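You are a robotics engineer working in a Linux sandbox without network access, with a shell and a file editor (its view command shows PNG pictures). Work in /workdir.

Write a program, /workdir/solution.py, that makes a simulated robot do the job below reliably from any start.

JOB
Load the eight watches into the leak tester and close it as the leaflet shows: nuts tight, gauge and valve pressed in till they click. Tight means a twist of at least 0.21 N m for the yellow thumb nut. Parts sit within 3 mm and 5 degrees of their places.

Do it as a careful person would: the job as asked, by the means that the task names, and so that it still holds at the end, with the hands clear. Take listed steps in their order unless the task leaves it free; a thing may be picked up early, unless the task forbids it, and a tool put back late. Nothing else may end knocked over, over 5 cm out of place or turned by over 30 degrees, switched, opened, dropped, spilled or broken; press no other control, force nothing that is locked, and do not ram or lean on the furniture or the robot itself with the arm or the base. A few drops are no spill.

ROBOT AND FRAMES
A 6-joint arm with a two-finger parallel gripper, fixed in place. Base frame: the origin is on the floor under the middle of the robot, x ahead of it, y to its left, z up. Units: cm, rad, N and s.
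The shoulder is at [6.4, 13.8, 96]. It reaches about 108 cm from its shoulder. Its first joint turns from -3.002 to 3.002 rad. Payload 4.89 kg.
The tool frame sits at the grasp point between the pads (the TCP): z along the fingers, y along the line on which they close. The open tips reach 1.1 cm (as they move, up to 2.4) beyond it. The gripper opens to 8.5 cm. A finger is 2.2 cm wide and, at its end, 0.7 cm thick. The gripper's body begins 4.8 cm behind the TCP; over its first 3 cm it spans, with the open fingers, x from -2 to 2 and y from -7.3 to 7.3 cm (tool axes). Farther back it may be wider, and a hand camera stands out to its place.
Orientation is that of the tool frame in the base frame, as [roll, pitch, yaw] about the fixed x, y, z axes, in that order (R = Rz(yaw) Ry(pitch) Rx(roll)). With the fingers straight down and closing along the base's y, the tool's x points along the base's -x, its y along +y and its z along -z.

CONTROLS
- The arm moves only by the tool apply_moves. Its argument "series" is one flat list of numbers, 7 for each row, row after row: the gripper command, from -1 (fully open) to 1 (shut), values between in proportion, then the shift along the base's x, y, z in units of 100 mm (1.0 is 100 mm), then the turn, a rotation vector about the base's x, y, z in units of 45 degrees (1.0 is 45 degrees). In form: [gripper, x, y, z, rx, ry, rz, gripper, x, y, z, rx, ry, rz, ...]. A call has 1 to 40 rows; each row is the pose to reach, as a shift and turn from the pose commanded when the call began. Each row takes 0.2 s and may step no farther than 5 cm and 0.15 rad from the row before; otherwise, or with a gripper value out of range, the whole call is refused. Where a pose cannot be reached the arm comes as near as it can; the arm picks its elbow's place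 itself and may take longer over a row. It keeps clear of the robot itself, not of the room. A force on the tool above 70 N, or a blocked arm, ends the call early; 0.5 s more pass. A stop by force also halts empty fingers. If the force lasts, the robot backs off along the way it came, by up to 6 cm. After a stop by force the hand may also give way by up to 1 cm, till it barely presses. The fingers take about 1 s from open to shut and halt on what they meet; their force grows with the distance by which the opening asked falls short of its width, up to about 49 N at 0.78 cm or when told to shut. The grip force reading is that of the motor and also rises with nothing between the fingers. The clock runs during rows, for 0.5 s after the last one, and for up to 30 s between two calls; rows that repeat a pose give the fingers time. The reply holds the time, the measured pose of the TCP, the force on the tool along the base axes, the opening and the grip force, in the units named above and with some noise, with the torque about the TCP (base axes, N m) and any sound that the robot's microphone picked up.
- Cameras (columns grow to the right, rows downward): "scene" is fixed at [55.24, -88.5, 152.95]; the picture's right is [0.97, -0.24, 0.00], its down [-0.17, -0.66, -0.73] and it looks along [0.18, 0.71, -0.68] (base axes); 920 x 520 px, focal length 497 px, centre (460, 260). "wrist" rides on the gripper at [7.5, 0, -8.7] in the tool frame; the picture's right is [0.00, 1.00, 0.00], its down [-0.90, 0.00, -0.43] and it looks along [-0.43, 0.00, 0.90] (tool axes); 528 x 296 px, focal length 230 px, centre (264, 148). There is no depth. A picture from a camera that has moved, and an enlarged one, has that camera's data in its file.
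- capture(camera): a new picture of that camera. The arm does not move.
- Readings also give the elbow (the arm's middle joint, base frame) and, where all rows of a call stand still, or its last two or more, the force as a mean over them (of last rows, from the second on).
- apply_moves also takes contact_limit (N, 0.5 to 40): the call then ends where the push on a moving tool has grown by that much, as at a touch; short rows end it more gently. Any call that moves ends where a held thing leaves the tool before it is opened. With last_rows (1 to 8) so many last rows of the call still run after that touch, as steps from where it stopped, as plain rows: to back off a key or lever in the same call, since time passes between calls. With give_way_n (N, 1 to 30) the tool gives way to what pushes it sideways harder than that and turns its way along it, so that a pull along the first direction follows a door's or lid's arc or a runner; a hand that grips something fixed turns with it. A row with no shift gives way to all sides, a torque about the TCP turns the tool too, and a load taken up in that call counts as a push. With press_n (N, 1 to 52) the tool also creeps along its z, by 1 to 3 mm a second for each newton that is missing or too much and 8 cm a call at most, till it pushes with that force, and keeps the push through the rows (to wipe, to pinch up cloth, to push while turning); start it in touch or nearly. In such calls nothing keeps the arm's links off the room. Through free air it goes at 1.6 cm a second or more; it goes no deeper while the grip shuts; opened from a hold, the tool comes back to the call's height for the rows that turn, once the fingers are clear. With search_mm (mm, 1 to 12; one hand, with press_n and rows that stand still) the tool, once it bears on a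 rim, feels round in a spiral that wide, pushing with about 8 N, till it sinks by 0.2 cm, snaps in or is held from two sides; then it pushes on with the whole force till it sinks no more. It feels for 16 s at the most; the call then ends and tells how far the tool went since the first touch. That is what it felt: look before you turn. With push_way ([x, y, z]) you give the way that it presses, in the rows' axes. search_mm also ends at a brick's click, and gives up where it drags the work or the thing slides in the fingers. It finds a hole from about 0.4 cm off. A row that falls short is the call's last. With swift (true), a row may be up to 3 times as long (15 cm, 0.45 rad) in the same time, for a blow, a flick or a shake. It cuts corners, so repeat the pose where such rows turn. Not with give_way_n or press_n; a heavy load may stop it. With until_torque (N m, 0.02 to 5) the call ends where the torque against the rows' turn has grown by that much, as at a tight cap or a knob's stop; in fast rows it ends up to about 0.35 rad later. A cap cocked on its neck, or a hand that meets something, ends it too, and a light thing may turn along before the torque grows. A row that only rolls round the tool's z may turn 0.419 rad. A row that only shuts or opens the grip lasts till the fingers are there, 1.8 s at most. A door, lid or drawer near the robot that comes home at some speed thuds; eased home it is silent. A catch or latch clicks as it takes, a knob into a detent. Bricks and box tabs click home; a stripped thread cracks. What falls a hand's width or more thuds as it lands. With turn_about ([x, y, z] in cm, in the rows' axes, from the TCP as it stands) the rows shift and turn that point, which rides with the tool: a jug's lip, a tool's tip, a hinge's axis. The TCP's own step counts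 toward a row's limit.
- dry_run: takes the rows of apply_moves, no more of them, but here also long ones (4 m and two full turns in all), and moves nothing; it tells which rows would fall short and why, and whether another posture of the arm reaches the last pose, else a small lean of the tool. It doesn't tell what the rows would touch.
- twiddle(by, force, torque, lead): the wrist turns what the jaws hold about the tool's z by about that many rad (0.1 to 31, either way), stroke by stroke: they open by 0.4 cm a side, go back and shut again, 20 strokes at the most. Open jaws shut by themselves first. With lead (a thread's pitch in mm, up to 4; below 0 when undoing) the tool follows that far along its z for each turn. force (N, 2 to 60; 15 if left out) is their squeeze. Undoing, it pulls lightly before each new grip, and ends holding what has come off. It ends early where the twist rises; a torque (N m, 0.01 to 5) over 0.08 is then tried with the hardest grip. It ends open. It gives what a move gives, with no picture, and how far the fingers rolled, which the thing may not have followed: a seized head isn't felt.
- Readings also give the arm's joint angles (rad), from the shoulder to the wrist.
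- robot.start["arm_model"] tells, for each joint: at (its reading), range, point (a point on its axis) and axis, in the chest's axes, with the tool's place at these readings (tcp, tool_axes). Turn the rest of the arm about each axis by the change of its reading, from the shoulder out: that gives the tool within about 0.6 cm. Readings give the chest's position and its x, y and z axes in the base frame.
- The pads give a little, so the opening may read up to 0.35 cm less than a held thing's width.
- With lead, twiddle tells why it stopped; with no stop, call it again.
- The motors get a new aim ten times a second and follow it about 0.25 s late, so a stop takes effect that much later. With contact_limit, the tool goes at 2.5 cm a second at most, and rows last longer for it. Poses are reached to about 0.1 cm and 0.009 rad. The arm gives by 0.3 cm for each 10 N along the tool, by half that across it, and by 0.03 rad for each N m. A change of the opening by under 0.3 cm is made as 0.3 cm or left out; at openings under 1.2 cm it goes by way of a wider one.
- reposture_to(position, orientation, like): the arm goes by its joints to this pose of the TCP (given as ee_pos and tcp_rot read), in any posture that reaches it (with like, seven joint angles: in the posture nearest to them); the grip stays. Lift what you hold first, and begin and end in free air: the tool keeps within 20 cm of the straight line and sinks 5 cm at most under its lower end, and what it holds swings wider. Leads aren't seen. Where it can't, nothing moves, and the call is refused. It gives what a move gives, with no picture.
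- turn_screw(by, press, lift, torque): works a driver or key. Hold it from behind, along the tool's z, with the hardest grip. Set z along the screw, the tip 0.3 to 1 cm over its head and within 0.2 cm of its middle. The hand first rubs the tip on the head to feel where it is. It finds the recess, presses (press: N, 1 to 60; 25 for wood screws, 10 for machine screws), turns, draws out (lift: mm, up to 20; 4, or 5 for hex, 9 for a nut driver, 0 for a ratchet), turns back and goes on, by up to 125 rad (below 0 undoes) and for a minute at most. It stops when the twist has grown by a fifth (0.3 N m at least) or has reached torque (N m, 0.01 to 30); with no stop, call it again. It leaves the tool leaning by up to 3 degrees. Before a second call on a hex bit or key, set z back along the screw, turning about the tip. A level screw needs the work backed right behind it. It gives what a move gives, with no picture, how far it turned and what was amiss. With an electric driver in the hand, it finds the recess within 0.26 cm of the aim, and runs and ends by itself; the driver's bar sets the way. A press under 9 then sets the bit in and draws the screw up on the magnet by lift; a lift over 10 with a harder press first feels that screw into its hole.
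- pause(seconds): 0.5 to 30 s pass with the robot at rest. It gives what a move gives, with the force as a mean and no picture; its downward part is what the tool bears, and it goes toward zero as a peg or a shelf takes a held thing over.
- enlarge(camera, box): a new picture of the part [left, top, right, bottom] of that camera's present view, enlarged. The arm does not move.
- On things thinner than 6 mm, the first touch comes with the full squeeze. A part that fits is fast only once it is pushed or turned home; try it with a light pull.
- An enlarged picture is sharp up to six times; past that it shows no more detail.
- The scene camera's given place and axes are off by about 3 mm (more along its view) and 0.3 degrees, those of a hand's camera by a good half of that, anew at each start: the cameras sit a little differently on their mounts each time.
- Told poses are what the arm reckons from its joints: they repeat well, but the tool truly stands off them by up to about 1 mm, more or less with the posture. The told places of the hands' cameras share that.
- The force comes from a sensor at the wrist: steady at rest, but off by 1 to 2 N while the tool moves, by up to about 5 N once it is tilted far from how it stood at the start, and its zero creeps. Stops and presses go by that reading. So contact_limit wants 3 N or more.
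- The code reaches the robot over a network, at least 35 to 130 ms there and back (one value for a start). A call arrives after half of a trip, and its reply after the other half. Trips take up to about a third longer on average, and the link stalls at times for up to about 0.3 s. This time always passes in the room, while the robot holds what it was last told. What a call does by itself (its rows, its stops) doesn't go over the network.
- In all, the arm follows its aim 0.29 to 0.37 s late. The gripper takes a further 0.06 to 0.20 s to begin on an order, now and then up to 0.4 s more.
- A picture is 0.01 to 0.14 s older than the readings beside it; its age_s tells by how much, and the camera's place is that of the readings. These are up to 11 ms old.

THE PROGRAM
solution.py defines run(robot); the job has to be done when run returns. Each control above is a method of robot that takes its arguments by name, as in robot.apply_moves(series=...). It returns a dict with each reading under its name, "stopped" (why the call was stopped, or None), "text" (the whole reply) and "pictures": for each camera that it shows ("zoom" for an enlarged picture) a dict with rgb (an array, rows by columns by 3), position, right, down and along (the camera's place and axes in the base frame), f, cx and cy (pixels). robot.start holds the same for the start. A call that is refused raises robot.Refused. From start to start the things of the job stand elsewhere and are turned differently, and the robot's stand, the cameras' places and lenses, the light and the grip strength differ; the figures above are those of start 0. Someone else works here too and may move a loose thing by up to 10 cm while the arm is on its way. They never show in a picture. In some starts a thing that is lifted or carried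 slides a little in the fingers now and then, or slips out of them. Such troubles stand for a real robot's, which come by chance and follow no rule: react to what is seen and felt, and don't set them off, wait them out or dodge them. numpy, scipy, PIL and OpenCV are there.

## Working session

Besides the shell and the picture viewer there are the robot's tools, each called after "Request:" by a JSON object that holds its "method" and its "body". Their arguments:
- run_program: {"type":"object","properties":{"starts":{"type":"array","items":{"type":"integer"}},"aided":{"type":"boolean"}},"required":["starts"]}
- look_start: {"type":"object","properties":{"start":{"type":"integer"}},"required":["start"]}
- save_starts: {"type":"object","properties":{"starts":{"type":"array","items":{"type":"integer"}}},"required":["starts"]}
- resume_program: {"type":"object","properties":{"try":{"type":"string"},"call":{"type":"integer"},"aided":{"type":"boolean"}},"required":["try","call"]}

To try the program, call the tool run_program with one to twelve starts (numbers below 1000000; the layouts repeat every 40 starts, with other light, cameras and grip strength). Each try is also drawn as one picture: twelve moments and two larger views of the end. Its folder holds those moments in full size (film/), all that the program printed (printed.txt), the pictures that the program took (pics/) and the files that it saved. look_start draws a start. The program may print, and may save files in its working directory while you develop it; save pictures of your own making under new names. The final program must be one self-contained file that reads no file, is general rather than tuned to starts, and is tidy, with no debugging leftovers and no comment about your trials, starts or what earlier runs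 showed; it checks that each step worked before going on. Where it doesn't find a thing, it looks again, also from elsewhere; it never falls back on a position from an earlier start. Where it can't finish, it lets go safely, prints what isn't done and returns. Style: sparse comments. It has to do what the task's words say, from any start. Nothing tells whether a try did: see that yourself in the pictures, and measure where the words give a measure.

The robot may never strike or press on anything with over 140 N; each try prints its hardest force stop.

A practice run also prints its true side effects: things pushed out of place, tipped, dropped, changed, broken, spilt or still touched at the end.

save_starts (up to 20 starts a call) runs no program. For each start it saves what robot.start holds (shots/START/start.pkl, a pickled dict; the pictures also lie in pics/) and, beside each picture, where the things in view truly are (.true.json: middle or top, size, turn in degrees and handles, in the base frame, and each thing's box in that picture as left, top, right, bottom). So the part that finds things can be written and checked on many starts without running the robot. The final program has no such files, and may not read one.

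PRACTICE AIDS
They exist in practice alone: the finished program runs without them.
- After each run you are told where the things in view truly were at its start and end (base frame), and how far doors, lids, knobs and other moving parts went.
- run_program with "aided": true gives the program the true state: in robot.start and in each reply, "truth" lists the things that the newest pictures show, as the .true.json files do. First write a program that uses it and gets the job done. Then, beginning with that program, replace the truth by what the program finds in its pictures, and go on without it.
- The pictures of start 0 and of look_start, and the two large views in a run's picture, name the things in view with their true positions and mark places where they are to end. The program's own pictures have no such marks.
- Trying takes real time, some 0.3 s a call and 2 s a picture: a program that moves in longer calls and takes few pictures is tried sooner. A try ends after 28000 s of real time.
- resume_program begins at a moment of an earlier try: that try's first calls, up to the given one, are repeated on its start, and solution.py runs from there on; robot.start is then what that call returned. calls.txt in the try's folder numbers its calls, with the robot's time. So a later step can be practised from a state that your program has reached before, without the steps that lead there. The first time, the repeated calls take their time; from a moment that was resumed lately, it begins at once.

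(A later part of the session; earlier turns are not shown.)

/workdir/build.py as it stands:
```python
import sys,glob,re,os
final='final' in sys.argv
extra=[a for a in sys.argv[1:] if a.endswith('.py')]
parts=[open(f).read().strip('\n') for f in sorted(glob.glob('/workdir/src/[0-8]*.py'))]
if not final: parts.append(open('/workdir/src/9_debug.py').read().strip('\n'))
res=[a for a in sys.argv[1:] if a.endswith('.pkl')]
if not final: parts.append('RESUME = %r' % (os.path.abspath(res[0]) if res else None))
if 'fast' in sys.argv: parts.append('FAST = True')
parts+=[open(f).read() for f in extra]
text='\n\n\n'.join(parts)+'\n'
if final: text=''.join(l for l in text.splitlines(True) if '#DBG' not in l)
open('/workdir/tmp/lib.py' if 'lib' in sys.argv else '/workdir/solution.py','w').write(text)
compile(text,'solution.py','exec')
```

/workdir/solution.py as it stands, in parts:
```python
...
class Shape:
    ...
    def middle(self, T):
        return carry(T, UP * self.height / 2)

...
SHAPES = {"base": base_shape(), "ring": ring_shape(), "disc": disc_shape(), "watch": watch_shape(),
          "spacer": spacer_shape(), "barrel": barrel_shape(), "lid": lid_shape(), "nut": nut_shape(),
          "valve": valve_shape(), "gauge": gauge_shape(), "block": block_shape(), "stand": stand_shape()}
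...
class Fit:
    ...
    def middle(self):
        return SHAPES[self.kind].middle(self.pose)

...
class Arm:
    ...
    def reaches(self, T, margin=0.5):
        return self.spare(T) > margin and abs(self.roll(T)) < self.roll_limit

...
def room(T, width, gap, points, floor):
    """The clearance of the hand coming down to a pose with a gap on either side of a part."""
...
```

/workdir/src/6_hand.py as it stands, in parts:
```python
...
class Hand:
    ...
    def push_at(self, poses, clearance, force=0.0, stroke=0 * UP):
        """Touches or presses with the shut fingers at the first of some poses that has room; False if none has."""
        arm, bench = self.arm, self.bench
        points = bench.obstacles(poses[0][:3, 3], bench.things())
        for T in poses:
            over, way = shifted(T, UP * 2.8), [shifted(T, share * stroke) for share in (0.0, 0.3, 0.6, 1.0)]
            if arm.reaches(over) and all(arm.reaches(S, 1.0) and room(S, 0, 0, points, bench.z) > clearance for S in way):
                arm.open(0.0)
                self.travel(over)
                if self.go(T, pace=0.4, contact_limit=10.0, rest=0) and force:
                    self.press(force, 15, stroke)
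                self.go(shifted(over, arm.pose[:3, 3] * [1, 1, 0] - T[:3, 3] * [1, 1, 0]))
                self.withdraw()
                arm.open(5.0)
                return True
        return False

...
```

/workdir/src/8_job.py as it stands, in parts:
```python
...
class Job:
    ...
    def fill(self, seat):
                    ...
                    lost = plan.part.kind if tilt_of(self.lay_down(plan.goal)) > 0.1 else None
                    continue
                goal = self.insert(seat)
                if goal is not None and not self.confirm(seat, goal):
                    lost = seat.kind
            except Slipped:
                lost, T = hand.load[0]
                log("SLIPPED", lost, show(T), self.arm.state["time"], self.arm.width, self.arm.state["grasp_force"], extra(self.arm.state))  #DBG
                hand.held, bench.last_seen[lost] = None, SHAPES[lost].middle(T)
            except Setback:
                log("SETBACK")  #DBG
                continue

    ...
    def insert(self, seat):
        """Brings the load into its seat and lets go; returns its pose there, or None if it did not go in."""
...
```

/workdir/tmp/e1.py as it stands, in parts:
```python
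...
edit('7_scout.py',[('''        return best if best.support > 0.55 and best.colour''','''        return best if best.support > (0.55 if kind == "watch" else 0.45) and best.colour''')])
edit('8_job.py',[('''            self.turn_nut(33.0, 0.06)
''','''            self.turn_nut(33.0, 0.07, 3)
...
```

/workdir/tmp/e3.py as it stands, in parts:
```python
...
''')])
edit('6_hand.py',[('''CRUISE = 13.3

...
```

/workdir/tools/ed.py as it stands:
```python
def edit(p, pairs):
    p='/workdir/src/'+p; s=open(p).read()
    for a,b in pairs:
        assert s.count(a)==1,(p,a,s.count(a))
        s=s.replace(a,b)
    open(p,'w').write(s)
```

View /workdir/tmp/a.png

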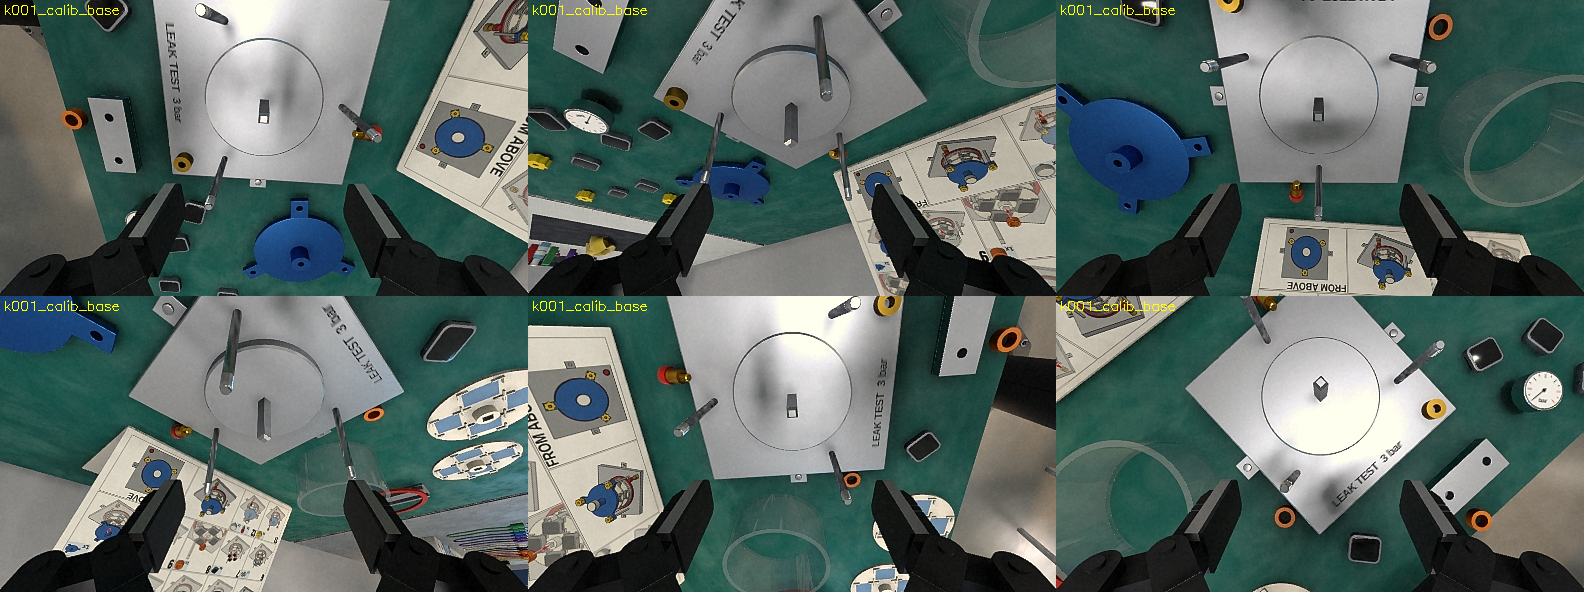

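```bash
cd /workdir && python3 - <<'EOF'
import sys
sys.path.insert(0,'tools')
from ed import edit
edit('8_job.py',[
('''                hand.held, bench.last_seen[lost] = None, SHAPES[lost].middle(T)
''','''                hand.held, bench.last_seen[lost] = None, SHAPES[lost].middle(T)
                print(f"A {lost} slipped out of the fingers.")
'''),
])
edit('6_hand.py',[
('''            if arm.reaches(over) and all(arm.reaches(S, 1.0) and room(S, 0, 0, points, bench.z) > clearance for S in way):
''','''            free = (arm.reaches(S, 1.0) and room(S, 0, 0, points, bench.z) > clearance for S in way)
            if arm.reaches(over) and all(free):
'''),
])
EOF
python3 build.py final && python3 tools/lint.py; grep -n "#" solution.py; grep -n "log(\|keep(\|FAST\|truth\|print(" solution.py; sed -n 94,436p solution.py
```

```text
unused top ['run']
2263 lines; docstrings 70 comments 8 longest 120 over120 0 triple blank 0
398:# The height at which a small part is widest.
673:# Tilt, height of the stem's tip, and the distance from there to the bulk, of parts on their side.
791:# Colour, height, and the radii between which the colour is present and absent.
1221:# Width between the pads, height of the fingertips over the foot, distance from the axis, number of headings.
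1226:# The tilts at which a part may be set down, best first. From the small ones it tips upright.
1841:# The turns that a disc's play on the post allows.
1843:# The push that the pads can pass on without sliding.
1845:# The height at which a part has arrived when it touches, if not nearly none.
803:    image = view.mask(colour) if colour else np.log(view.rgb[..., 0] + 15)
2040:                print(f"A {lost} slipped out of the fingers.")
2261:        print(f"Stopped: {trouble}. Not done: {left}.")


QUADRANTS = ((1, 1), (-1, 1), (-1, -1), (1, -1))


class Shape:
    """A part's edges, round sides, solid cores and colours, with z up from its foot."""

    def __init__(self, radius, height, period=None):
        self.radius, self.height, self.period = radius, height, period
        self.edges = np.zeros((0, 4, 3))
        self.rods, self.cores, self.paint, self.pieces = [], [], [], []
        self.cloud, self.hull, self.skin = np.zeros((0, 3)), np.zeros((0, 3)), None

    def add(self, P, T, face, other):
        rows = np.stack(np.broadcast_arrays(P, unit(T), unit(face), unit(other)), 1)
        self.edges = np.concatenate([self.edges, rows])

    def outline(self, P, T, kind):
        """Adds a counter-clockwise, level curve; kind tells which faces meet in it."""
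        out = np.cross(T, UP)
        faces = {"top": (UP, out), "hole": (UP, -out), "mark": (UP, UP), "bottom": (-UP, out),
                 "foot": (out, out), "inner": (-out, -out), "under": (-UP, -out), "clear": (UP, -UP)}[kind]
        self.add(P, T, *faces)

    def circle(self, r, z, kind, at=(0, 0), n=32):
        a = (np.arange(n) + 0.5) * 2 * PI / n
        self.outline(heading(a) * r + [at[0], at[1], z], heading(a + PI / 2), kind)

    def line(self, a, b, kind, n, yaw=0.0):
        a, b = carry(frame(yaw=yaw), [a, b])
        self.outline(a + np.outer((np.arange(n) + 0.5) / n, b - a), np.tile(b - a, (n, 1)), kind)

    def box(self, hx, hy, z, kind, n, x=0.0, corner=0.0, rounded=False, yaw=0.0):
        for k, (sx, sy) in enumerate(QUADRANTS):
            mid = np.array([x + sx * (hx - corner), sy * (hy - corner), z])
            out = heading(k * PI / 2)
            span = 2 * ((hy, hx)[k % 2] - corner) * heading((k + 1) * PI / 2)
            self.line(mid + corner * out - span, mid + corner * out, kind, n, yaw)
            if rounded:
                a = (k + np.array([0.2, 0.5, 0.8])) * PI / 2
                self.outline(mid + corner * heading(a), heading(a + PI / 2), kind)

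    def rod(self, r, z0, z1, at=(0, 0), n=6, solid=True):
        self.cores.append((at[0], at[1], r, z0, z1))
        if solid:
            self.solid(heading(np.linspace(0, 2 * PI, int(11 * r) + 5))[:, :2] * r + at[:2], z0, z1)
        if n:
            self.rods.append((np.array([at[0], at[1], 0.0]), r, z0 + (z1 - z0) * np.linspace(0.1, 0.9, n)))

    def solid(self, rim, z0, z1, hollow=False):
        layers = [np.column_stack([rim, np.full(len(rim), z)]) for z in np.linspace(z0, z1, int((z1 - z0) / 0.7) + 2)]
        middle = layers[-1].mean(0)
        self.pieces.append(np.vstack([layers[0], layers[-1]]))
        self.hull = np.vstack([self.hull, self.pieces[-1][::3]])
        if not hollow:
            shares = np.arange(0.0, 1.0, 0.8 / np.linalg.norm(layers[-1] - middle, axis=1).max())
            layers += [middle + k * (layers[-1] - middle)[::max(1, int(0.9 / (k + 0.05)))] for k in shares]
        self.cloud = np.vstack([self.cloud] + layers)

    def slab(self, hx, hy, z0, z1, at=(0, 0)):
        corners = np.array([(hx, hy), (-hx, hy), (-hx, -hy), (hx, -hy), (hx, hy)]) + at
        sides = [np.linspace(a, b, int(np.linalg.norm(b - a) / 0.6) + 2)[1:] for a, b in zip(corners, corners[1:])]
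        self.solid(np.vstack(sides), z0, z1)

    def colour(self, name, r, z, n=12, start=0.0, face=1):
        """Coloured spots on a face that looks up (1), outward (0) or down (-1)."""
        out = heading(start + np.arange(n) * 2 * PI / n)
        self.paint.append((name, out * r + UP * z, out * (face == 0) + UP * face))

    def middle(self, T):
        return carry(T, UP * self.height / 2)

    def facing(self, eye):
        P, T, face, other = self.edges.transpose(1, 0, 2)
        sight = unit(eye - P)
        seen = np.maximum((sight * face).sum(1), (sight * other).sum(1)) > 0.12
        points, tangents = [P[seen]], [T[seen]]
        for centre, r, heights in self.rods:
            away = np.linalg.norm((eye - centre)[:2])
            if away > max(1.5 * r, 0.2 * abs(eye[2] - heights[0])):
                for side in (1, -1):
                    rim = centre + r * heading(bearing(eye - centre) + side * np.arccos(r / away))
                    points.append(rim + np.outer(heights, UP))
                    tangents.append(np.tile(UP, (len(heights), 1)))
        return np.concatenate(points), np.concatenate(tangents)

    def silhouette(self, eye, n=48):
        sight = unit(eye - UP * self.height / 2)
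        across = unit(np.cross(sight, [0.61, 0.78, 0.1]))
        rays = self.skin - eye
        flat = rays @ np.column_stack([across, np.cross(sight, across)]) / (rays @ sight)[:, None] * 1e3
        order = cv2.convexHull(flat.astype(np.float32), returnPoints=False)[:, 0]
        order = np.append(order, order[0])
        length = np.append(0, np.cumsum(np.linalg.norm(np.diff(flat[order], axis=0), axis=1)))
        P = np.column_stack([np.interp(np.arange(3 * n) * length[-1] / (3 * n), length, c) for c in self.skin[order].T])
        return P[1::3], unit(P[2::3] - P[::3])

    def hides(self, points, eye, grow):
        if not self.cores:
            return np.zeros(len(points), bool)
        x, y, r, z0, z1 = np.array(self.cores).T
        d = eye - points
        ox, oy, oz = points[:, :1] - x, points[:, 1:2] - y, points[:, 2:]
        a = d[:, :1] ** 2 + d[:, 1:2] ** 2 + 1e-9
        b = ox * d[:, :1] + oy * d[:, 1:2]
        root = np.sqrt(np.maximum(b * b - a * (ox * ox + oy * oy - (r + grow) ** 2), 0))
        ta, tb = (z0 - grow - oz) / (d[:, 2:] + 1e-9), (z1 + grow - oz) / (d[:, 2:] + 1e-9)
        enter = np.maximum(np.maximum((-b - root) / a, np.minimum(ta, tb)), 0)
        leave = np.minimum(np.minimum((root - b) / a, np.maximum(ta, tb)), 1)
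        return (leave > enter + 1e-6).any(1)


STUDS = heading(np.arange(3) * 2 * PI / 3) * 9.2
PORT = np.array([-9.8, -8.5, 3.0])
PLATE_TOP, BOSS_TOP, POST_TOP, STUD_TOP = 1.6, 2.8, 8.3, 11.3
POCKET, DISC_PLATE = 3.9, 0.4


def base_shape():
    s = Shape(16.0, STUD_TOP, 2 * PI)
    s.box(11.66, 10.9, 1.56, "top", 20, corner=0.5)
    s.slab(11.7, 11.0, 0, PLATE_TOP)
    for y in (-12.0, 12.0):
        s.slab(1.2, 1.1, 0, 0.6, (0, y))
    s.circle(6.51, BOSS_TOP, "top", n=64)
    s.circle(6.69, PLATE_TOP, "foot", n=64)
    s.rod(6.5, PLATE_TOP, BOSS_TOP, n=0)
    for stud in STUDS:
        s.rod(0.395, PLATE_TOP, 10.0, stud, n=10)
        s.rod(0.38, 10.0, STUD_TOP - 0.1, stud, n=0)
        s.circle(0.31, STUD_TOP, "mark", stud, n=8)
    s.circle(1.1, PORT[2], "top", PORT, n=20)
    s.circle(0.49, PORT[2], "hole", PORT, n=12)
    s.circle(1.1, PLATE_TOP, "foot", PORT, n=20)
    s.rod(1.1, PLATE_TOP, PORT[2], PORT, n=2)
    s.box(0.3, 0.3, POST_TOP, "mark", 2)
    s.box(0.49, 0.49, BOSS_TOP, "foot", 2)
    s.rod(0.49, BOSS_TOP, 8.0, n=0)
    return s


def tube_shape(outer, inner, height, colour, n):
    s = Shape(outer, height)
    s.circle(outer, height, "top", n=n)
    s.circle(inner, height, "hole", n=n)
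    if colour:
        s.circle(outer, 0, "bottom", n=n)
        s.colour(colour, (outer + inner) / 2, height, n=n // 2)
    return s


def ring_shape():
    s = tube_shape(7.75, 6.81, 0.5, "red", 72)
    s.circle(6.81, 0, "inner", n=72)
    for a in np.arange(48) * PI / 24:
        s.rod(0.45, 0, 0.5, heading(a) * 7.28, n=0)
    return s


def barrel_shape():
    s = tube_shape(7.45, 6.84, 7.0, None, 90)
    s.circle(7.45, 0, "clear", n=40)
    s.circle(6.84, 0, "clear", n=40)
    s.rod(7.45, 0, 7.0, n=8, solid=False)
    s.solid(heading(np.arange(80) * PI / 40)[:, :2] * 7.3, 0, 7.0, hollow=True)
    s.cores, s.pieces = [], []
    return s


def spacer_shape():
    s = tube_shape(1.2, 0.77, 1.2, "orange", 32)
    s.circle(0.77, 0, "under")
    s.rod(1.2, 0, 1.2, n=6)
    s.colour("orange", 1.2, 0.6, face=0)
    return s


def disc_shape():
    s = Shape(6.4, 1.6, PI / 2)
    s.circle(6.4, 0.38, "top", n=64)
    s.circle(1.2, 1.58, "top", n=20)
    s.box(0.55, 0.55, 1.58, "hole", 4)
    s.rod(6.4, 0, 0.38, n=0)
    s.rod(1.2, 0.38, 1.58, n=2)
    for k in range(4):
        s.box(1.45, 1.75, 0.38, "mark", 6, x=POCKET, corner=0.5, yaw=k * PI / 2)
        brackets = [(POCKET + sx * x, sy * y, 0.8)
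                    for sx, sy in QUADRANTS for x, y in ((1.8, 1.5), (1.8, 2.1), (1.2, 2.1))]
        s.cloud = np.vstack([s.cloud, carry(frame(yaw=k * PI / 2), brackets)])
    for r in (4.4, 5.6):
        s.colour("cream", r, 0.38, n=4, start=PI / 4)
    return s


def watch_shape():
    s = Shape(2.3, 1.1, PI)
    s.box(1.39, 1.69, 1.06, "mark", 10, corner=0.53, rounded=True)
    arc = np.linspace(0, PI / 2, 6)
    s.skin = np.vstack([heading(arc + k * PI / 2) * (0.39 + 0.31 * np.sin(a)) + [0.94 * sx, 1.24 * sy, z]
                        for a in arc for z in (0.31 - 0.31 * np.cos(a), 0.81 + 0.31 * np.cos(a))
                        for k, (sx, sy) in enumerate(QUADRANTS)])
    for at in ((0.8, 1.1), (-0.8, 1.1), (0.8, -1.1), (-0.8, -1.1), (0.8, 0), (-0.8, 0), (0, 1.1), (0, -1.1)):
        s.rod(0.78, 0, 1.0, at, n=0, solid=False)
    s.slab(1.6, 1.9, 0, 1.1)
    s.colour("grey", 0.9, 1.06, n=6)
    s.colour("dark", 0.9, 1.06)
    s.colour("pale", 0.9, 0.0, face=-1)
    return s


def lid_shape():
    s = Shape(10.7, 3.5, 2 * PI / 3)
    a = (np.arange(72) + 0.5) * PI / 36
    a = a[abs(wrap(a, 2 * PI / 3)) > 0.2]
    s.outline(heading(a) * 7.45 + UP * 1.27, heading(a + PI / 2), "top")
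    s.circle(1.5, 3.48, "top", n=24)
    s.circle(0.49, 3.48, "hole", n=12)
    s.rod(7.45, 0.5, 1.27, n=0)
    s.rod(6.7, 0, 0.5, n=0)
    s.rod(1.5, 1.27, 3.48, n=4)
    for stud in STUDS:
        corners = [(7.6, -1.29, 1.26), (10.59, -1.29, 1.26), (10.59, 1.29, 1.26), (7.6, 1.29, 1.26)]
        for k in range(3):
            s.line(corners[k], corners[k + 1], "top", 7, yaw=bearing(stud))
        s.circle(0.49, 1.26, "hole", stud, n=14)
        s.rod(1.29, 0.5, 1.26, stud, n=0)
    s.colour("blue", 5.0, 1.27)
    s.colour("blue", 8.1, 1.27, n=3)
    return s


def nut_shape():
    s = Shape(1.52, 1.88, 2 * PI / 7)
    a = np.arange(70) * 2 * PI / 70
    P = heading(a) * (1.356 + 0.16 * np.cos(7 * a))[:, None]
    T = np.roll(P, -1, 0) - np.roll(P, 1, 0)
    s.outline(P + UP * 1.87, T, "top")
    s.outline(P[::2] + UP * 0.55, T[::2], "bottom")
    s.circle(0.43, 1.87, "hole", n=20)
    s.circle(0.43, 0, "under", n=14)
    s.circle(0.8, 0, "bottom", n=20)
    s.circle(0.8, 0.55, "foot", n=20)
    s.rod(0.8, 0, 0.55, n=3, solid=False)
    s.rod(1.25, 0.55, 1.87, n=0, solid=False)
    s.solid(heading(np.arange(20) * PI / 10)[:, :2] * 1.5, 0, 1.88)
    s.colour("gold", 0.85, 1.87)
    s.colour("gold", 1.05, 0.55, face=-1)
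    s.colour("gold", 1.25, 1.2, face=0)
    return s


def valve_shape():
    s = Shape(1.0, 3.8)
    s.rod(0.45, 0.1, 1.0, n=6)
    s.rod(0.8, 1.0, 2.6, n=10)
    s.rod(1.0, 2.6, 3.6, n=8)
    s.circle(0.42, 0.05, "bottom", n=14)
    s.circle(0.8, 1.0, "bottom", n=24)
    s.circle(1.0, 2.6, "bottom", n=28)
    s.circle(1.0, 3.6, "top", n=28)
    s.circle(0.8, 3.8, "mark", n=20)
    s.colour("red", 1.02, 3.1, face=0)
    s.colour("red", 0.4, 3.82, n=4)
    return s


def gauge_shape():
    s = Shape(2.2, 3.65)
    s.rod(0.45, 0.1, 1.0, n=6)
    s.rod(0.8, 1.0, 2.0, n=0)
    s.rod(2.19, 2.0, 3.55, n=6)
    s.circle(0.42, 0.05, "bottom", n=12)
    s.circle(2.19, 2.02, "bottom", n=40)
    s.circle(2.19, 3.55, "top", n=40)
    s.circle(1.95, 3.63, "mark", n=48)
    s.circle(0.19, 3.64, "mark", n=8)
    s.colour("grey", 1.1, 3.63)
    s.colour("brass", 0.47, 0.55, n=8, face=0)
    s.colour("brass", 0.62, 1.0, n=6, face=-1)
    return s


def block_shape():
    s = Shape(5.4, 1.8, 2 * PI)
    s.box(1.97, 4.97, 1.78, "top", 14)
    for y in (-3.2, 2.7):
        s.circle(0.54, 1.78, "hole", (0, y), n=14)
    for y in (-3.0, -1.0, 1.0, 3.0):
        s.rod(1.95, 0, 1.78, (0, y), n=0, solid=False)
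    s.slab(2.0, 5.0, 0, 1.8)
    return s


def stand_shape():
    s = Shape(7.7, 1.3)
    s.rod(7.7, 0, 1.25, n=0)
    return s


SHAPES = {"base": base_shape(), "ring": ring_shape(), "disc": disc_shape(), "watch": watch_shape(),
          "spacer": spacer_shape(), "barrel": barrel_shape(), "lid": lid_shape(), "nut": nut_shape(),
          "valve": valve_shape(), "gauge": gauge_shape(), "block": block_shape(), "stand": stand_shape()}
LARGE, SMALL = ("ring", "disc", "lid", "block", "barrel"), ("nut", "spacer", "valve", "gauge", "watch")
# The height at which a small part is widest.
WAISTS = {"nut": 1.2, "spacer": 0.6, "valve": 3.1, "gauge": 2.8, "watch": 0.55}


def overturned(kind, T, height=None):
    return T @ about(UP * (height or SHAPES[kind].height / 2), [PI, 0, 0])


def displacement(kind, A, B):
    """The farthest that a point of a part moves between two poses; a round part may spin freely."""
    shape = SHAPES[kind]
    if shape.period is None:
        ends = [np.zeros(3), UP * shape.height]
        tipping = shape.radius * np.linalg.norm((A - B)[:3, 2])
        return max(np.linalg.norm(carry(A, ends) - carry(B, ends), axis=1).max(), tipping)
    return np.linalg.norm(carry(A, shape.hull) - carry(B, shape.hull), axis=1).max()


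def tip_reach(width):
    return np.sqrt(32.5 - (width / 2 - 0.6) ** 2) - 3.27


@lru_cache(maxsize=None)
def hand_boxes(width):
    w, tip = width / 2, tip_reach(width)
    wide = 6.3 + 0.12 * width
    finger = [((-1.1, w, tip - 3.8), (1.1, w + 0.72, tip)),
              ((-0.8, w + 0.7, tip - 3.8), (0.8, w + 1.4, tip - 0.55)),
              ((-1.45, max(w - 0.5, 0), tip - 6.3), (1.45, w + 3.0, tip - 3.8)),
              ((-1.9, 0.5, -9.8), (1.9, wide, tip - 6.3))]
    other = [((lo[0], -hi[1], lo[2]), (hi[0], -lo[1], hi[2])) for lo, hi in finger]
    body = [((-2.0, -2.0, -9.8), (2.0, 2.0, -4.8)), ((-3.8, -3.8, -20.0), (3.8, 3.8, -9.8)),
            ((5.7, -1.4, -12.0), (9.4, 1.4, -8.2)), ((-5.8, -5.8, -30.0), (5.8, 5.8, -19.0))]
    return np.array(finger + other + body)


def box_corners(box):
    return np.array([(x, y, z) for x in box[:, 0] for y in box[:, 1] for z in box[:, 2]])
```

```bash
cd /workdir && cat tmp/cfg2.py tmp/cfg3.py; cat > tmp/cfg4.py <<'EOF'
SEED, OVER, TUMBLE = 77, 0.9, 0.0
CHANCE = {"watch": 0.4, "spacer": 0.4, "disc": 0.3}
_steps = Job.steps
Job.steps = lambda self: _steps(self)[:7]
EOF
cp -r src tmp/src_v9; python3 build.py tmp/drop.py tmp/cfg4.py fast
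```

```text
SEED, OVER, TUMBLE = 2, 0.6, 0.7
CHANCE = dict(disc=0.5, barrel=0.9, lid=0.9, valve=0.9, gauge=0.9, nut=0.35, spacer=0.35, watch=0.08)
SEED, OVER, TUMBLE = 5, 0.6, 0.7
CHANCE = dict(ring=0.4, disc=0.4, barrel=0.3, lid=0.4, valve=0.5, gauge=0.5, nut=0.2, spacer=0.3, watch=0.08)
```

Request:
{"method": "run_program", "body": {"starts": [160,164,168,169,172,177]}}

```text
start 160: the program ran to its end; ended at 1522 s after 673 calls; force stops 0; side effects: none; picture: runs/037_start160/film.png
truly, at the start (base frame, cm): red sealing ring middle [96.0, 37.1, 75.5], turned -9.0 degrees; clear pressure barrel middle [94.7, 15.5, 77.5], turned 153.0 degrees; blue pressure lid middle [91.9, -37.6, 75.7], turned 172.0 degrees; carousel disc middle [73.4, 44.2, 74.8], turned -125.0 degrees; orange spacer middle [73.2, 15.7, 74.6], turned 2.0 degrees; sealed grey watch middle [84.3, -19.6, 74.5], turned 155.0 degrees; sealed grey watch middle [67.6, -18.9, 74.5], turned -157.0 degrees; sealed grey watch middle [66.9, -36.7, 74.5], turned -93.0 degrees; sealed grey watch middle [75.1, -26.3, 74.5], turned -25.0 degrees; carousel disc middle [72.8, 25.7, 74.8], turned 83.0 degrees; orange spacer middle [65.4, 14.0, 74.6], turned 60.0 degrees; sealed grey watch middle [75.5, -17.9, 74.5], turned -101.0 degrees; sealed grey watch middle [68.4, -46.1, 74.5], turned 172.0 degrees; sealed grey watch middle [68.1, -52.6, 74.5], turned 162.0 degrees; sealed grey watch middle [76.5, -40.8, 74.5], turned -72.0 degrees; yellow thumb nut middle [86.5, -58.1, 74.9], turned 74.0 degrees
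truly, at the end (base frame, cm): red sealing ring middle [86.0, -3.6, 75.8], turned 36.0 degrees; clear pressure barrel middle [94.7, 15.5, 77.5], turned 153.0 degrees; blue pressure lid middle [91.9, -37.6, 75.7], turned 172.0 degrees; carousel disc middle [86.0, -3.5, 80.4], turned -179.0 degrees; sealed grey watch middle [89.9, -3.5, 80.5], turned 1.0 degrees; sealed grey watch middle [82.1, -3.5, 80.5], turned -180.0 degrees; sealed grey watch middle [86.0, 0.4, 77.7], turned 90.0 degrees; carousel disc middle [86.1, -3.4, 77.6], turned 90.0 degrees; orange spacer middle [86.0, -3.6, 81.8], turned -128.0 degrees; sealed grey watch middle [85.9, 0.4, 80.5], turned 90.0 degrees; sealed grey watch middle [86.1, -7.4, 80.5], turned -89.0 degrees; yellow thumb nut middle [86.5, -58.1, 74.9], turned 74.0 degrees; yellow thumb nut middle [75.5, -34.1, 74.9], turned -120.0 degrees; yellow thumb nut middle [89.8, -20.6, 74.9], turned 175.0 degrees; pressure gauge middle [68.3, -1.0, 75.5], turned -172.0 degrees; red relief valve middle [71.6, 4.5, 74.9], turned 122.0 degrees
A watch slipped out of the fingers.
A disc slipped out of the fingers.
A watch slipped out of the fingers.
A watch slipped out of the fingers.
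A watch slipped out of the fingers.
A spacer slipped out of the fingers.

start 164: the program ran to its end; ended at 1056 s after 508 calls; force stops 0; side effects: none; picture: runs/037_start164/film.png
truly, at the start (base frame, cm): red sealing ring middle [84.6, 39.5, 75.5], turned 24.0 degrees; clear pressure barrel middle [78.6, 19.5, 77.5], turned -1.0 degrees; blue pressure lid middle [82.8, -26.3, 75.7], turned -106.0 degrees; carousel disc middle [63.5, 40.4, 74.8], turned -92.0 degrees; orange spacer middle [61.8, 4.6, 74.6], turned -45.0 degrees; sealed grey watch middle [58.4, -39.4, 74.5], turned 113.0 degrees; sealed grey watch middle [70.8, -45.9, 74.5], turned 83.0 degrees; sealed grey watch middle [58.0, -29.9, 74.5], turned -96.0 degrees; sealed grey watch middle [67.5, -55.9, 74.5], turned 75.0 degrees; carousel disc middle [60.4, 17.9, 74.8], turned -132.0 degrees; orange spacer middle [55.2, 3.2, 74.6], turned -28.0 degrees; sealed grey watch middle [66.3, -19.0, 74.5], turned -104.0 degrees; sealed grey watch middle [87.1, -45.3, 74.5], turned -144.0 degrees; sealed grey watch middle [67.1, -30.2, 74.5], turned -86.0 degrees; sealed grey watch middle [67.4, -36.1, 74.5], turned -117.0 degrees; yellow thumb nut middle [57.4, -49.0, 74.9], turned -167.0 degrees
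truly, at the end (base frame, cm): red sealing ring middle [76.2, -3.4, 75.8], turned -20.0 degrees; clear pressure barrel middle [78.6, 19.5, 77.5], turned -1.0 degrees; blue pressure lid middle [82.8, -26.3, 75.7], turned -106.0 degrees; carousel disc middle [76.0, -3.5, 80.4], turned -91.0 degrees; sealed grey watch middle [72.2, -3.4, 80.5], turned 179.0 degrees; sealed grey watch middle [79.9, -3.6, 80.5], turned -1.0 degrees; carousel disc middle [76.1, -3.6, 77.6], turned 180.0 degrees; orange spacer middle [76.0, -3.5, 81.8], turned -82.0 degrees; sealed grey watch middle [72.1, -3.5, 77.7], turned 180.0 degrees; sealed grey watch middle [76.0, -7.3, 80.5], turned -91.0 degrees; sealed grey watch middle [76.0, 0.4, 80.5], turned 88.0 degrees; sealed grey watch middle [76.1, -7.5, 77.7], turned -90.0 degrees; yellow thumb nut middle [57.4, -49.0, 74.9], turned -167.0 degrees; yellow thumb nut middle [79.0, -43.6, 74.9], turned -49.0 degrees; yellow thumb nut middle [63.1, -49.2, 74.9], turned 124.0 degrees; pressure gauge middle [57.4, -20.2, 75.8], turned -54.0 degrees
A watch slipped out of the fingers.
A watch slipped out of the fingers.
A watch slipped out of the fingers.
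A watch slipped out of the fingers.

start 168: the program ran to its end; ended at 1309 s after 617 calls; force stops 0; side effects: none; picture: runs/037_start168/film.png
truly, at the start (base frame, cm): red sealing ring middle [89.5, 31.3, 75.5], turned -6.0 degrees; clear pressure barrel middle [89.4, 7.1, 77.5], turned 55.0 degrees; blue pressure lid middle [86.6, -40.9, 75.7], turned 69.0 degrees; carousel disc middle [68.5, 32.5, 74.8], turned -100.0 degrees; orange spacer middle [62.8, -9.9, 74.6], turned 170.0 degrees; sealed grey watch middle [62.0, -35.0, 74.5], turned -67.0 degrees; sealed grey watch middle [65.8, -43.3, 74.5], turned -27.0 degrees; sealed grey watch middle [59.6, -43.6, 74.5], turned -171.0 degrees; sealed grey watch middle [61.1, -51.6, 74.5], turned -87.0 degrees; carousel disc middle [66.3, 11.3, 74.8], turned -58.0 degrees; orange spacer middle [63.7, -5.2, 74.6], turned 66.0 degrees; sealed grey watch middle [69.2, -34.3, 74.5], turned -93.0 degrees; sealed grey watch middle [66.8, -55.3, 74.5], turned -11.0 degrees; sealed grey watch middle [86.9, -60.1, 74.5], turned 37.0 degrees; sealed grey watch middle [69.3, -49.3, 74.5], turned -97.0 degrees; yellow thumb nut middle [61.2, -57.6, 74.9], turned 6.0 degrees
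truly, at the end (base frame, cm): red sealing ring middle [81.0, -13.5, 75.8], turned -43.0 degrees; clear pressure barrel middle [89.4, 7.1, 77.5], turned 55.0 degrees; blue pressure lid middle [86.6, -40.9, 75.7], turned 69.0 degrees; carousel disc middle [81.1, -13.6, 77.6], turned -90.0 degrees; orange spacer middle [62.8, -9.9, 74.6], turned 170.0 degrees; sealed grey watch middle [62.0, -35.0, 74.5], turned -67.0 degrees; sealed grey watch middle [84.9, -13.6, 77.8], turned 0.0 degrees; sealed grey watch middle [81.1, -9.6, 77.8], turned 90.0 degrees; sealed grey watch middle [61.1, -51.6, 74.5], turned -87.0 degrees; carousel disc middle [66.3, 11.3, 74.8], turned -58.0 degrees; orange spacer middle [63.7, -5.2, 74.6], turned 66.0 degrees; sealed grey watch middle [74.6, -26.7, 74.5], turned -91.0 degrees; sealed grey watch middle [77.2, -13.5, 77.8], turned -180.0 degrees; sealed grey watch middle [86.9, -60.1, 74.5], turned 37.0 degrees; sealed grey watch middle [81.1, -17.4, 77.8], turned -90.0 degrees; yellow thumb nut middle [61.2, -57.6, 74.9], turned 6.0 degrees
A watch slipped out of the fingers.
A watch slipped out of the fingers.
A watch slipped out of the fingers.
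A watch slipped out of the fingers.
Stopped: Can't pickle <class '<run_path>.Grip'>: import of module '<run_path>' failed. Not done: lower spacer, upper disc, upper watches, upper spacer.

start 169: the program ran to its end; ended at 1311 s after 569 calls; force stops 0; side effects: none; picture: runs/037_start169/film.png
truly, at the start (base frame, cm): red sealing ring middle [86.9, 23.3, 75.5], turned 17.0 degrees; clear pressure barrel middle [85.5, 4.2, 77.5], turned 87.0 degrees; blue pressure lid middle [86.0, -40.1, 75.7], turned 166.0 degrees; carousel disc middle [66.7, 22.4, 74.8], turned -36.0 degrees; orange spacer middle [67.1, -11.8, 74.6], turned -64.0 degrees; sealed grey watch middle [65.5, -33.8, 74.5], turned -107.0 degrees; sealed grey watch middle [62.5, -40.8, 74.5], turned -132.0 degrees; sealed grey watch middle [79.7, -56.1, 74.5], turned -105.0 degrees; sealed grey watch middle [87.3, -57.9, 74.5], turned -177.0 degrees; carousel disc middle [68.3, 2.0, 74.8], turned -91.0 degrees; orange spacer middle [60.6, -14.0, 74.6], turned 36.0 degrees; sealed grey watch middle [67.4, -20.7, 74.5], turned 1.0 degrees; sealed grey watch middle [69.7, -44.0, 74.5], turned -73.0 degrees; sealed grey watch middle [64.6, -72.8, 74.5], turned -121.0 degrees; sealed grey watch middle [69.6, -59.8, 74.5], turned -73.0 degrees; yellow thumb nut middle [61.5, -58.5, 74.9], turned 91.0 degrees
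truly, at the end (base frame, cm): red sealing ring middle [81.0, -18.3, 75.8], turned -20.0 degrees; clear pressure barrel middle [85.5, 4.2, 77.5], turned 87.0 degrees; blue pressure lid middle [86.0, -40.1, 75.7], turned 166.0 degrees; carousel disc middle [81.0, -18.5, 77.6], turned -1.0 degrees; orange spacer middle [67.1, -11.8, 74.6], turned -64.0 degrees; sealed grey watch middle [77.1, -18.4, 77.7], turned 179.0 degrees; sealed grey watch middle [81.0, -14.5, 77.8], turned 90.0 degrees; sealed grey watch middle [81.1, -22.3, 80.5], turned -89.0 degrees; sealed grey watch middle [77.2, -18.5, 80.5], turned -178.0 degrees; carousel disc middle [81.0, -18.4, 80.4], turned -89.0 degrees; sealed grey watch middle [66.7, -21.6, 74.5], turned 153.0 degrees; sealed grey watch middle [80.9, -14.5, 80.5], turned 91.0 degrees; yellow thumb nut middle [61.5, -58.5, 74.9], turned 91.0 degrees; yellow thumb nut middle [70.7, -53.5, 74.9], turned 98.0 degrees; pressure gauge middle [61.2, -46.1, 75.8], turned -163.0 degrees; red relief valve middle [57.0, -23.1, 74.9], turned -125.0 degrees
A watch slipped out of the fingers.
A watch slipped out of the fingers.
A spacer slipped out of the fingers.
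Stopped: no watch could be found or reached. Not done: upper watches, upper spacer.

start 172: the program ran to its end; ended at 877 s after 466 calls; force stops 0; side effects: none; picture: runs/037_start172/film.png
truly, at the start (base frame, cm): red sealing ring middle [88.7, 38.4, 75.5], turned -1.0 degrees; clear pressure barrel middle [91.2, 18.6, 77.5], turned -73.0 degrees; blue pressure lid middle [88.5, -33.8, 75.7], turned 19.0 degrees; carousel disc middle [65.1, 48.7, 74.8], turned 77.0 degrees; orange spacer middle [65.5, 30.8, 74.6], turned -30.0 degrees; sealed grey watch middle [61.9, -20.3, 74.5], turned -98.0 degrees; sealed grey watch middle [60.7, -27.8, 74.5], turned -109.0 degrees; sealed grey watch middle [61.5, -35.9, 74.5], turned -102.0 degrees; sealed grey watch middle [64.4, -46.3, 74.5], turned 130.0 degrees; carousel disc middle [72.0, 19.8, 74.8], turned -180.0 degrees; orange spacer middle [61.3, 2.2, 74.6], turned -53.0 degrees; sealed grey watch middle [69.2, -18.5, 74.5], turned -94.0 degrees; sealed grey watch middle [70.1, -25.5, 74.5], turned -81.0 degrees; sealed grey watch middle [68.3, -34.1, 74.5], turned -84.0 degrees; sealed grey watch middle [72.0, -41.3, 74.5], turned -120.0 degrees; yellow thumb nut middle [67.0, -60.3, 74.9], turned 172.0 degrees
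truly, at the end (base frame, cm): red sealing ring middle [81.0, -3.3, 75.8], turned -37.0 degrees; clear pressure barrel middle [91.2, 18.6, 77.5], turned -73.0 degrees; blue pressure lid middle [88.5, -33.8, 75.7], turned 19.0 degrees; carousel disc middle [81.0, -3.5, 80.4], turned 91.0 degrees; sealed grey watch middle [77.0, -3.5, 77.7], turned 0.0 degrees; sealed grey watch middle [81.1, -7.3, 80.5], turned -89.0 degrees; sealed grey watch middle [77.1, -3.5, 80.5], turned -178.0 degrees; sealed grey watch middle [80.9, 0.5, 80.5], turned 91.0 degrees; carousel disc middle [81.0, -3.4, 77.6], turned -180.0 degrees; orange spacer middle [81.0, -3.5, 81.8], turned -69.0 degrees; sealed grey watch middle [84.9, -3.3, 80.5], turned 1.0 degrees; sealed grey watch middle [81.0, -7.4, 77.7], turned -90.0 degrees; yellow thumb nut middle [67.0, -60.3, 74.9], turned 172.0 degrees; yellow thumb nut middle [78.8, -49.9, 74.9], turned 129.0 degrees; yellow thumb nut middle [62.5, -53.9, 74.9], turned 153.0 degrees; pressure gauge middle [65.2, -29.2, 75.5], turned -90.0 degrees
A watch slipped out of the fingers.
A watch slipped out of the fingers.
A watch slipped out of the fingers.
A watch slipped out of the fingers.

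start 177: the program ran to its end; ended at 748 s after 401 calls; force stops 0; side effects: none; picture: runs/037_start177/film.png
truly, at the start (base frame, cm): red sealing ring middle [80.8, 28.9, 75.5], turned 7.0 degrees; clear pressure barrel middle [89.9, 8.4, 77.5], turned -104.0 degrees; blue pressure lid middle [86.5, -39.4, 75.7], turned 5.0 degrees; carousel disc middle [62.8, 29.5, 74.8], turned -83.0 degrees; orange spacer middle [57.5, -9.7, 74.6], turned 115.0 degrees; sealed grey watch middle [54.2, -28.8, 74.5], turned 14.0 degrees; sealed grey watch middle [60.5, -36.9, 74.5], turned -81.0 degrees; sealed grey watch middle [54.8, -39.5, 74.5], turned -84.0 degrees; sealed grey watch middle [62.0, -56.9, 74.5], turned -24.0 degrees; carousel disc middle [63.4, 8.8, 74.8], turned -87.0 degrees; orange spacer middle [62.8, -11.2, 74.6], turned 26.0 degrees; sealed grey watch middle [71.5, -29.8, 74.5], turned -33.0 degrees; sealed grey watch middle [82.7, -65.4, 74.5], turned -161.0 degrees; sealed grey watch middle [63.2, -43.1, 74.5], turned -97.0 degrees; sealed grey watch middle [70.6, -53.4, 74.5], turned -121.0 degrees; yellow thumb nut middle [70.3, -67.9, 74.9], turned 81.0 degrees
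truly, at the end (base frame, cm): red sealing ring middle [76.0, -13.5, 75.8], turned -24.0 degrees; clear pressure barrel middle [89.9, 8.4, 77.5], turned -104.0 degrees; blue pressure lid middle [86.5, -39.4, 75.7], turned 5.0 degrees; carousel disc middle [76.0, -13.5, 77.6], turned -90.0 degrees; sealed grey watch middle [76.0, -17.4, 80.5], turned -91.0 degrees; sealed grey watch middle [72.2, -13.5, 80.5], turned 180.0 degrees; carousel disc middle [76.0, -13.6, 80.4], turned -91.0 degrees; orange spacer middle [76.0, -13.5, 81.8], turned 21.0 degrees; sealed grey watch middle [76.0, -9.7, 80.5], turned 90.0 degrees; sealed grey watch middle [79.9, -13.6, 80.5], turned 0.0 degrees; yellow thumb nut middle [70.3, -67.9, 74.9], turned 81.0 degrees; yellow thumb nut middle [55.7, -64.5, 74.9], turned -127.0 degrees; yellow thumb nut middle [56.4, -53.6, 74.9], turned 83.0 degrees; pressure gauge middle [91.1, -19.2, 76.2], turned 91.0 degrees; red relief valve middle [61.8, -30.9, 74.9], turned 162.0 degrees; fitting holder middle [57.5, -19.5, 74.9], turned -90.0 degrees
A watch slipped out of the fingers.
A watch slipped out of the fingers.
A watch slipped out of the fingers.
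A spacer slipped out of the fingers.
```

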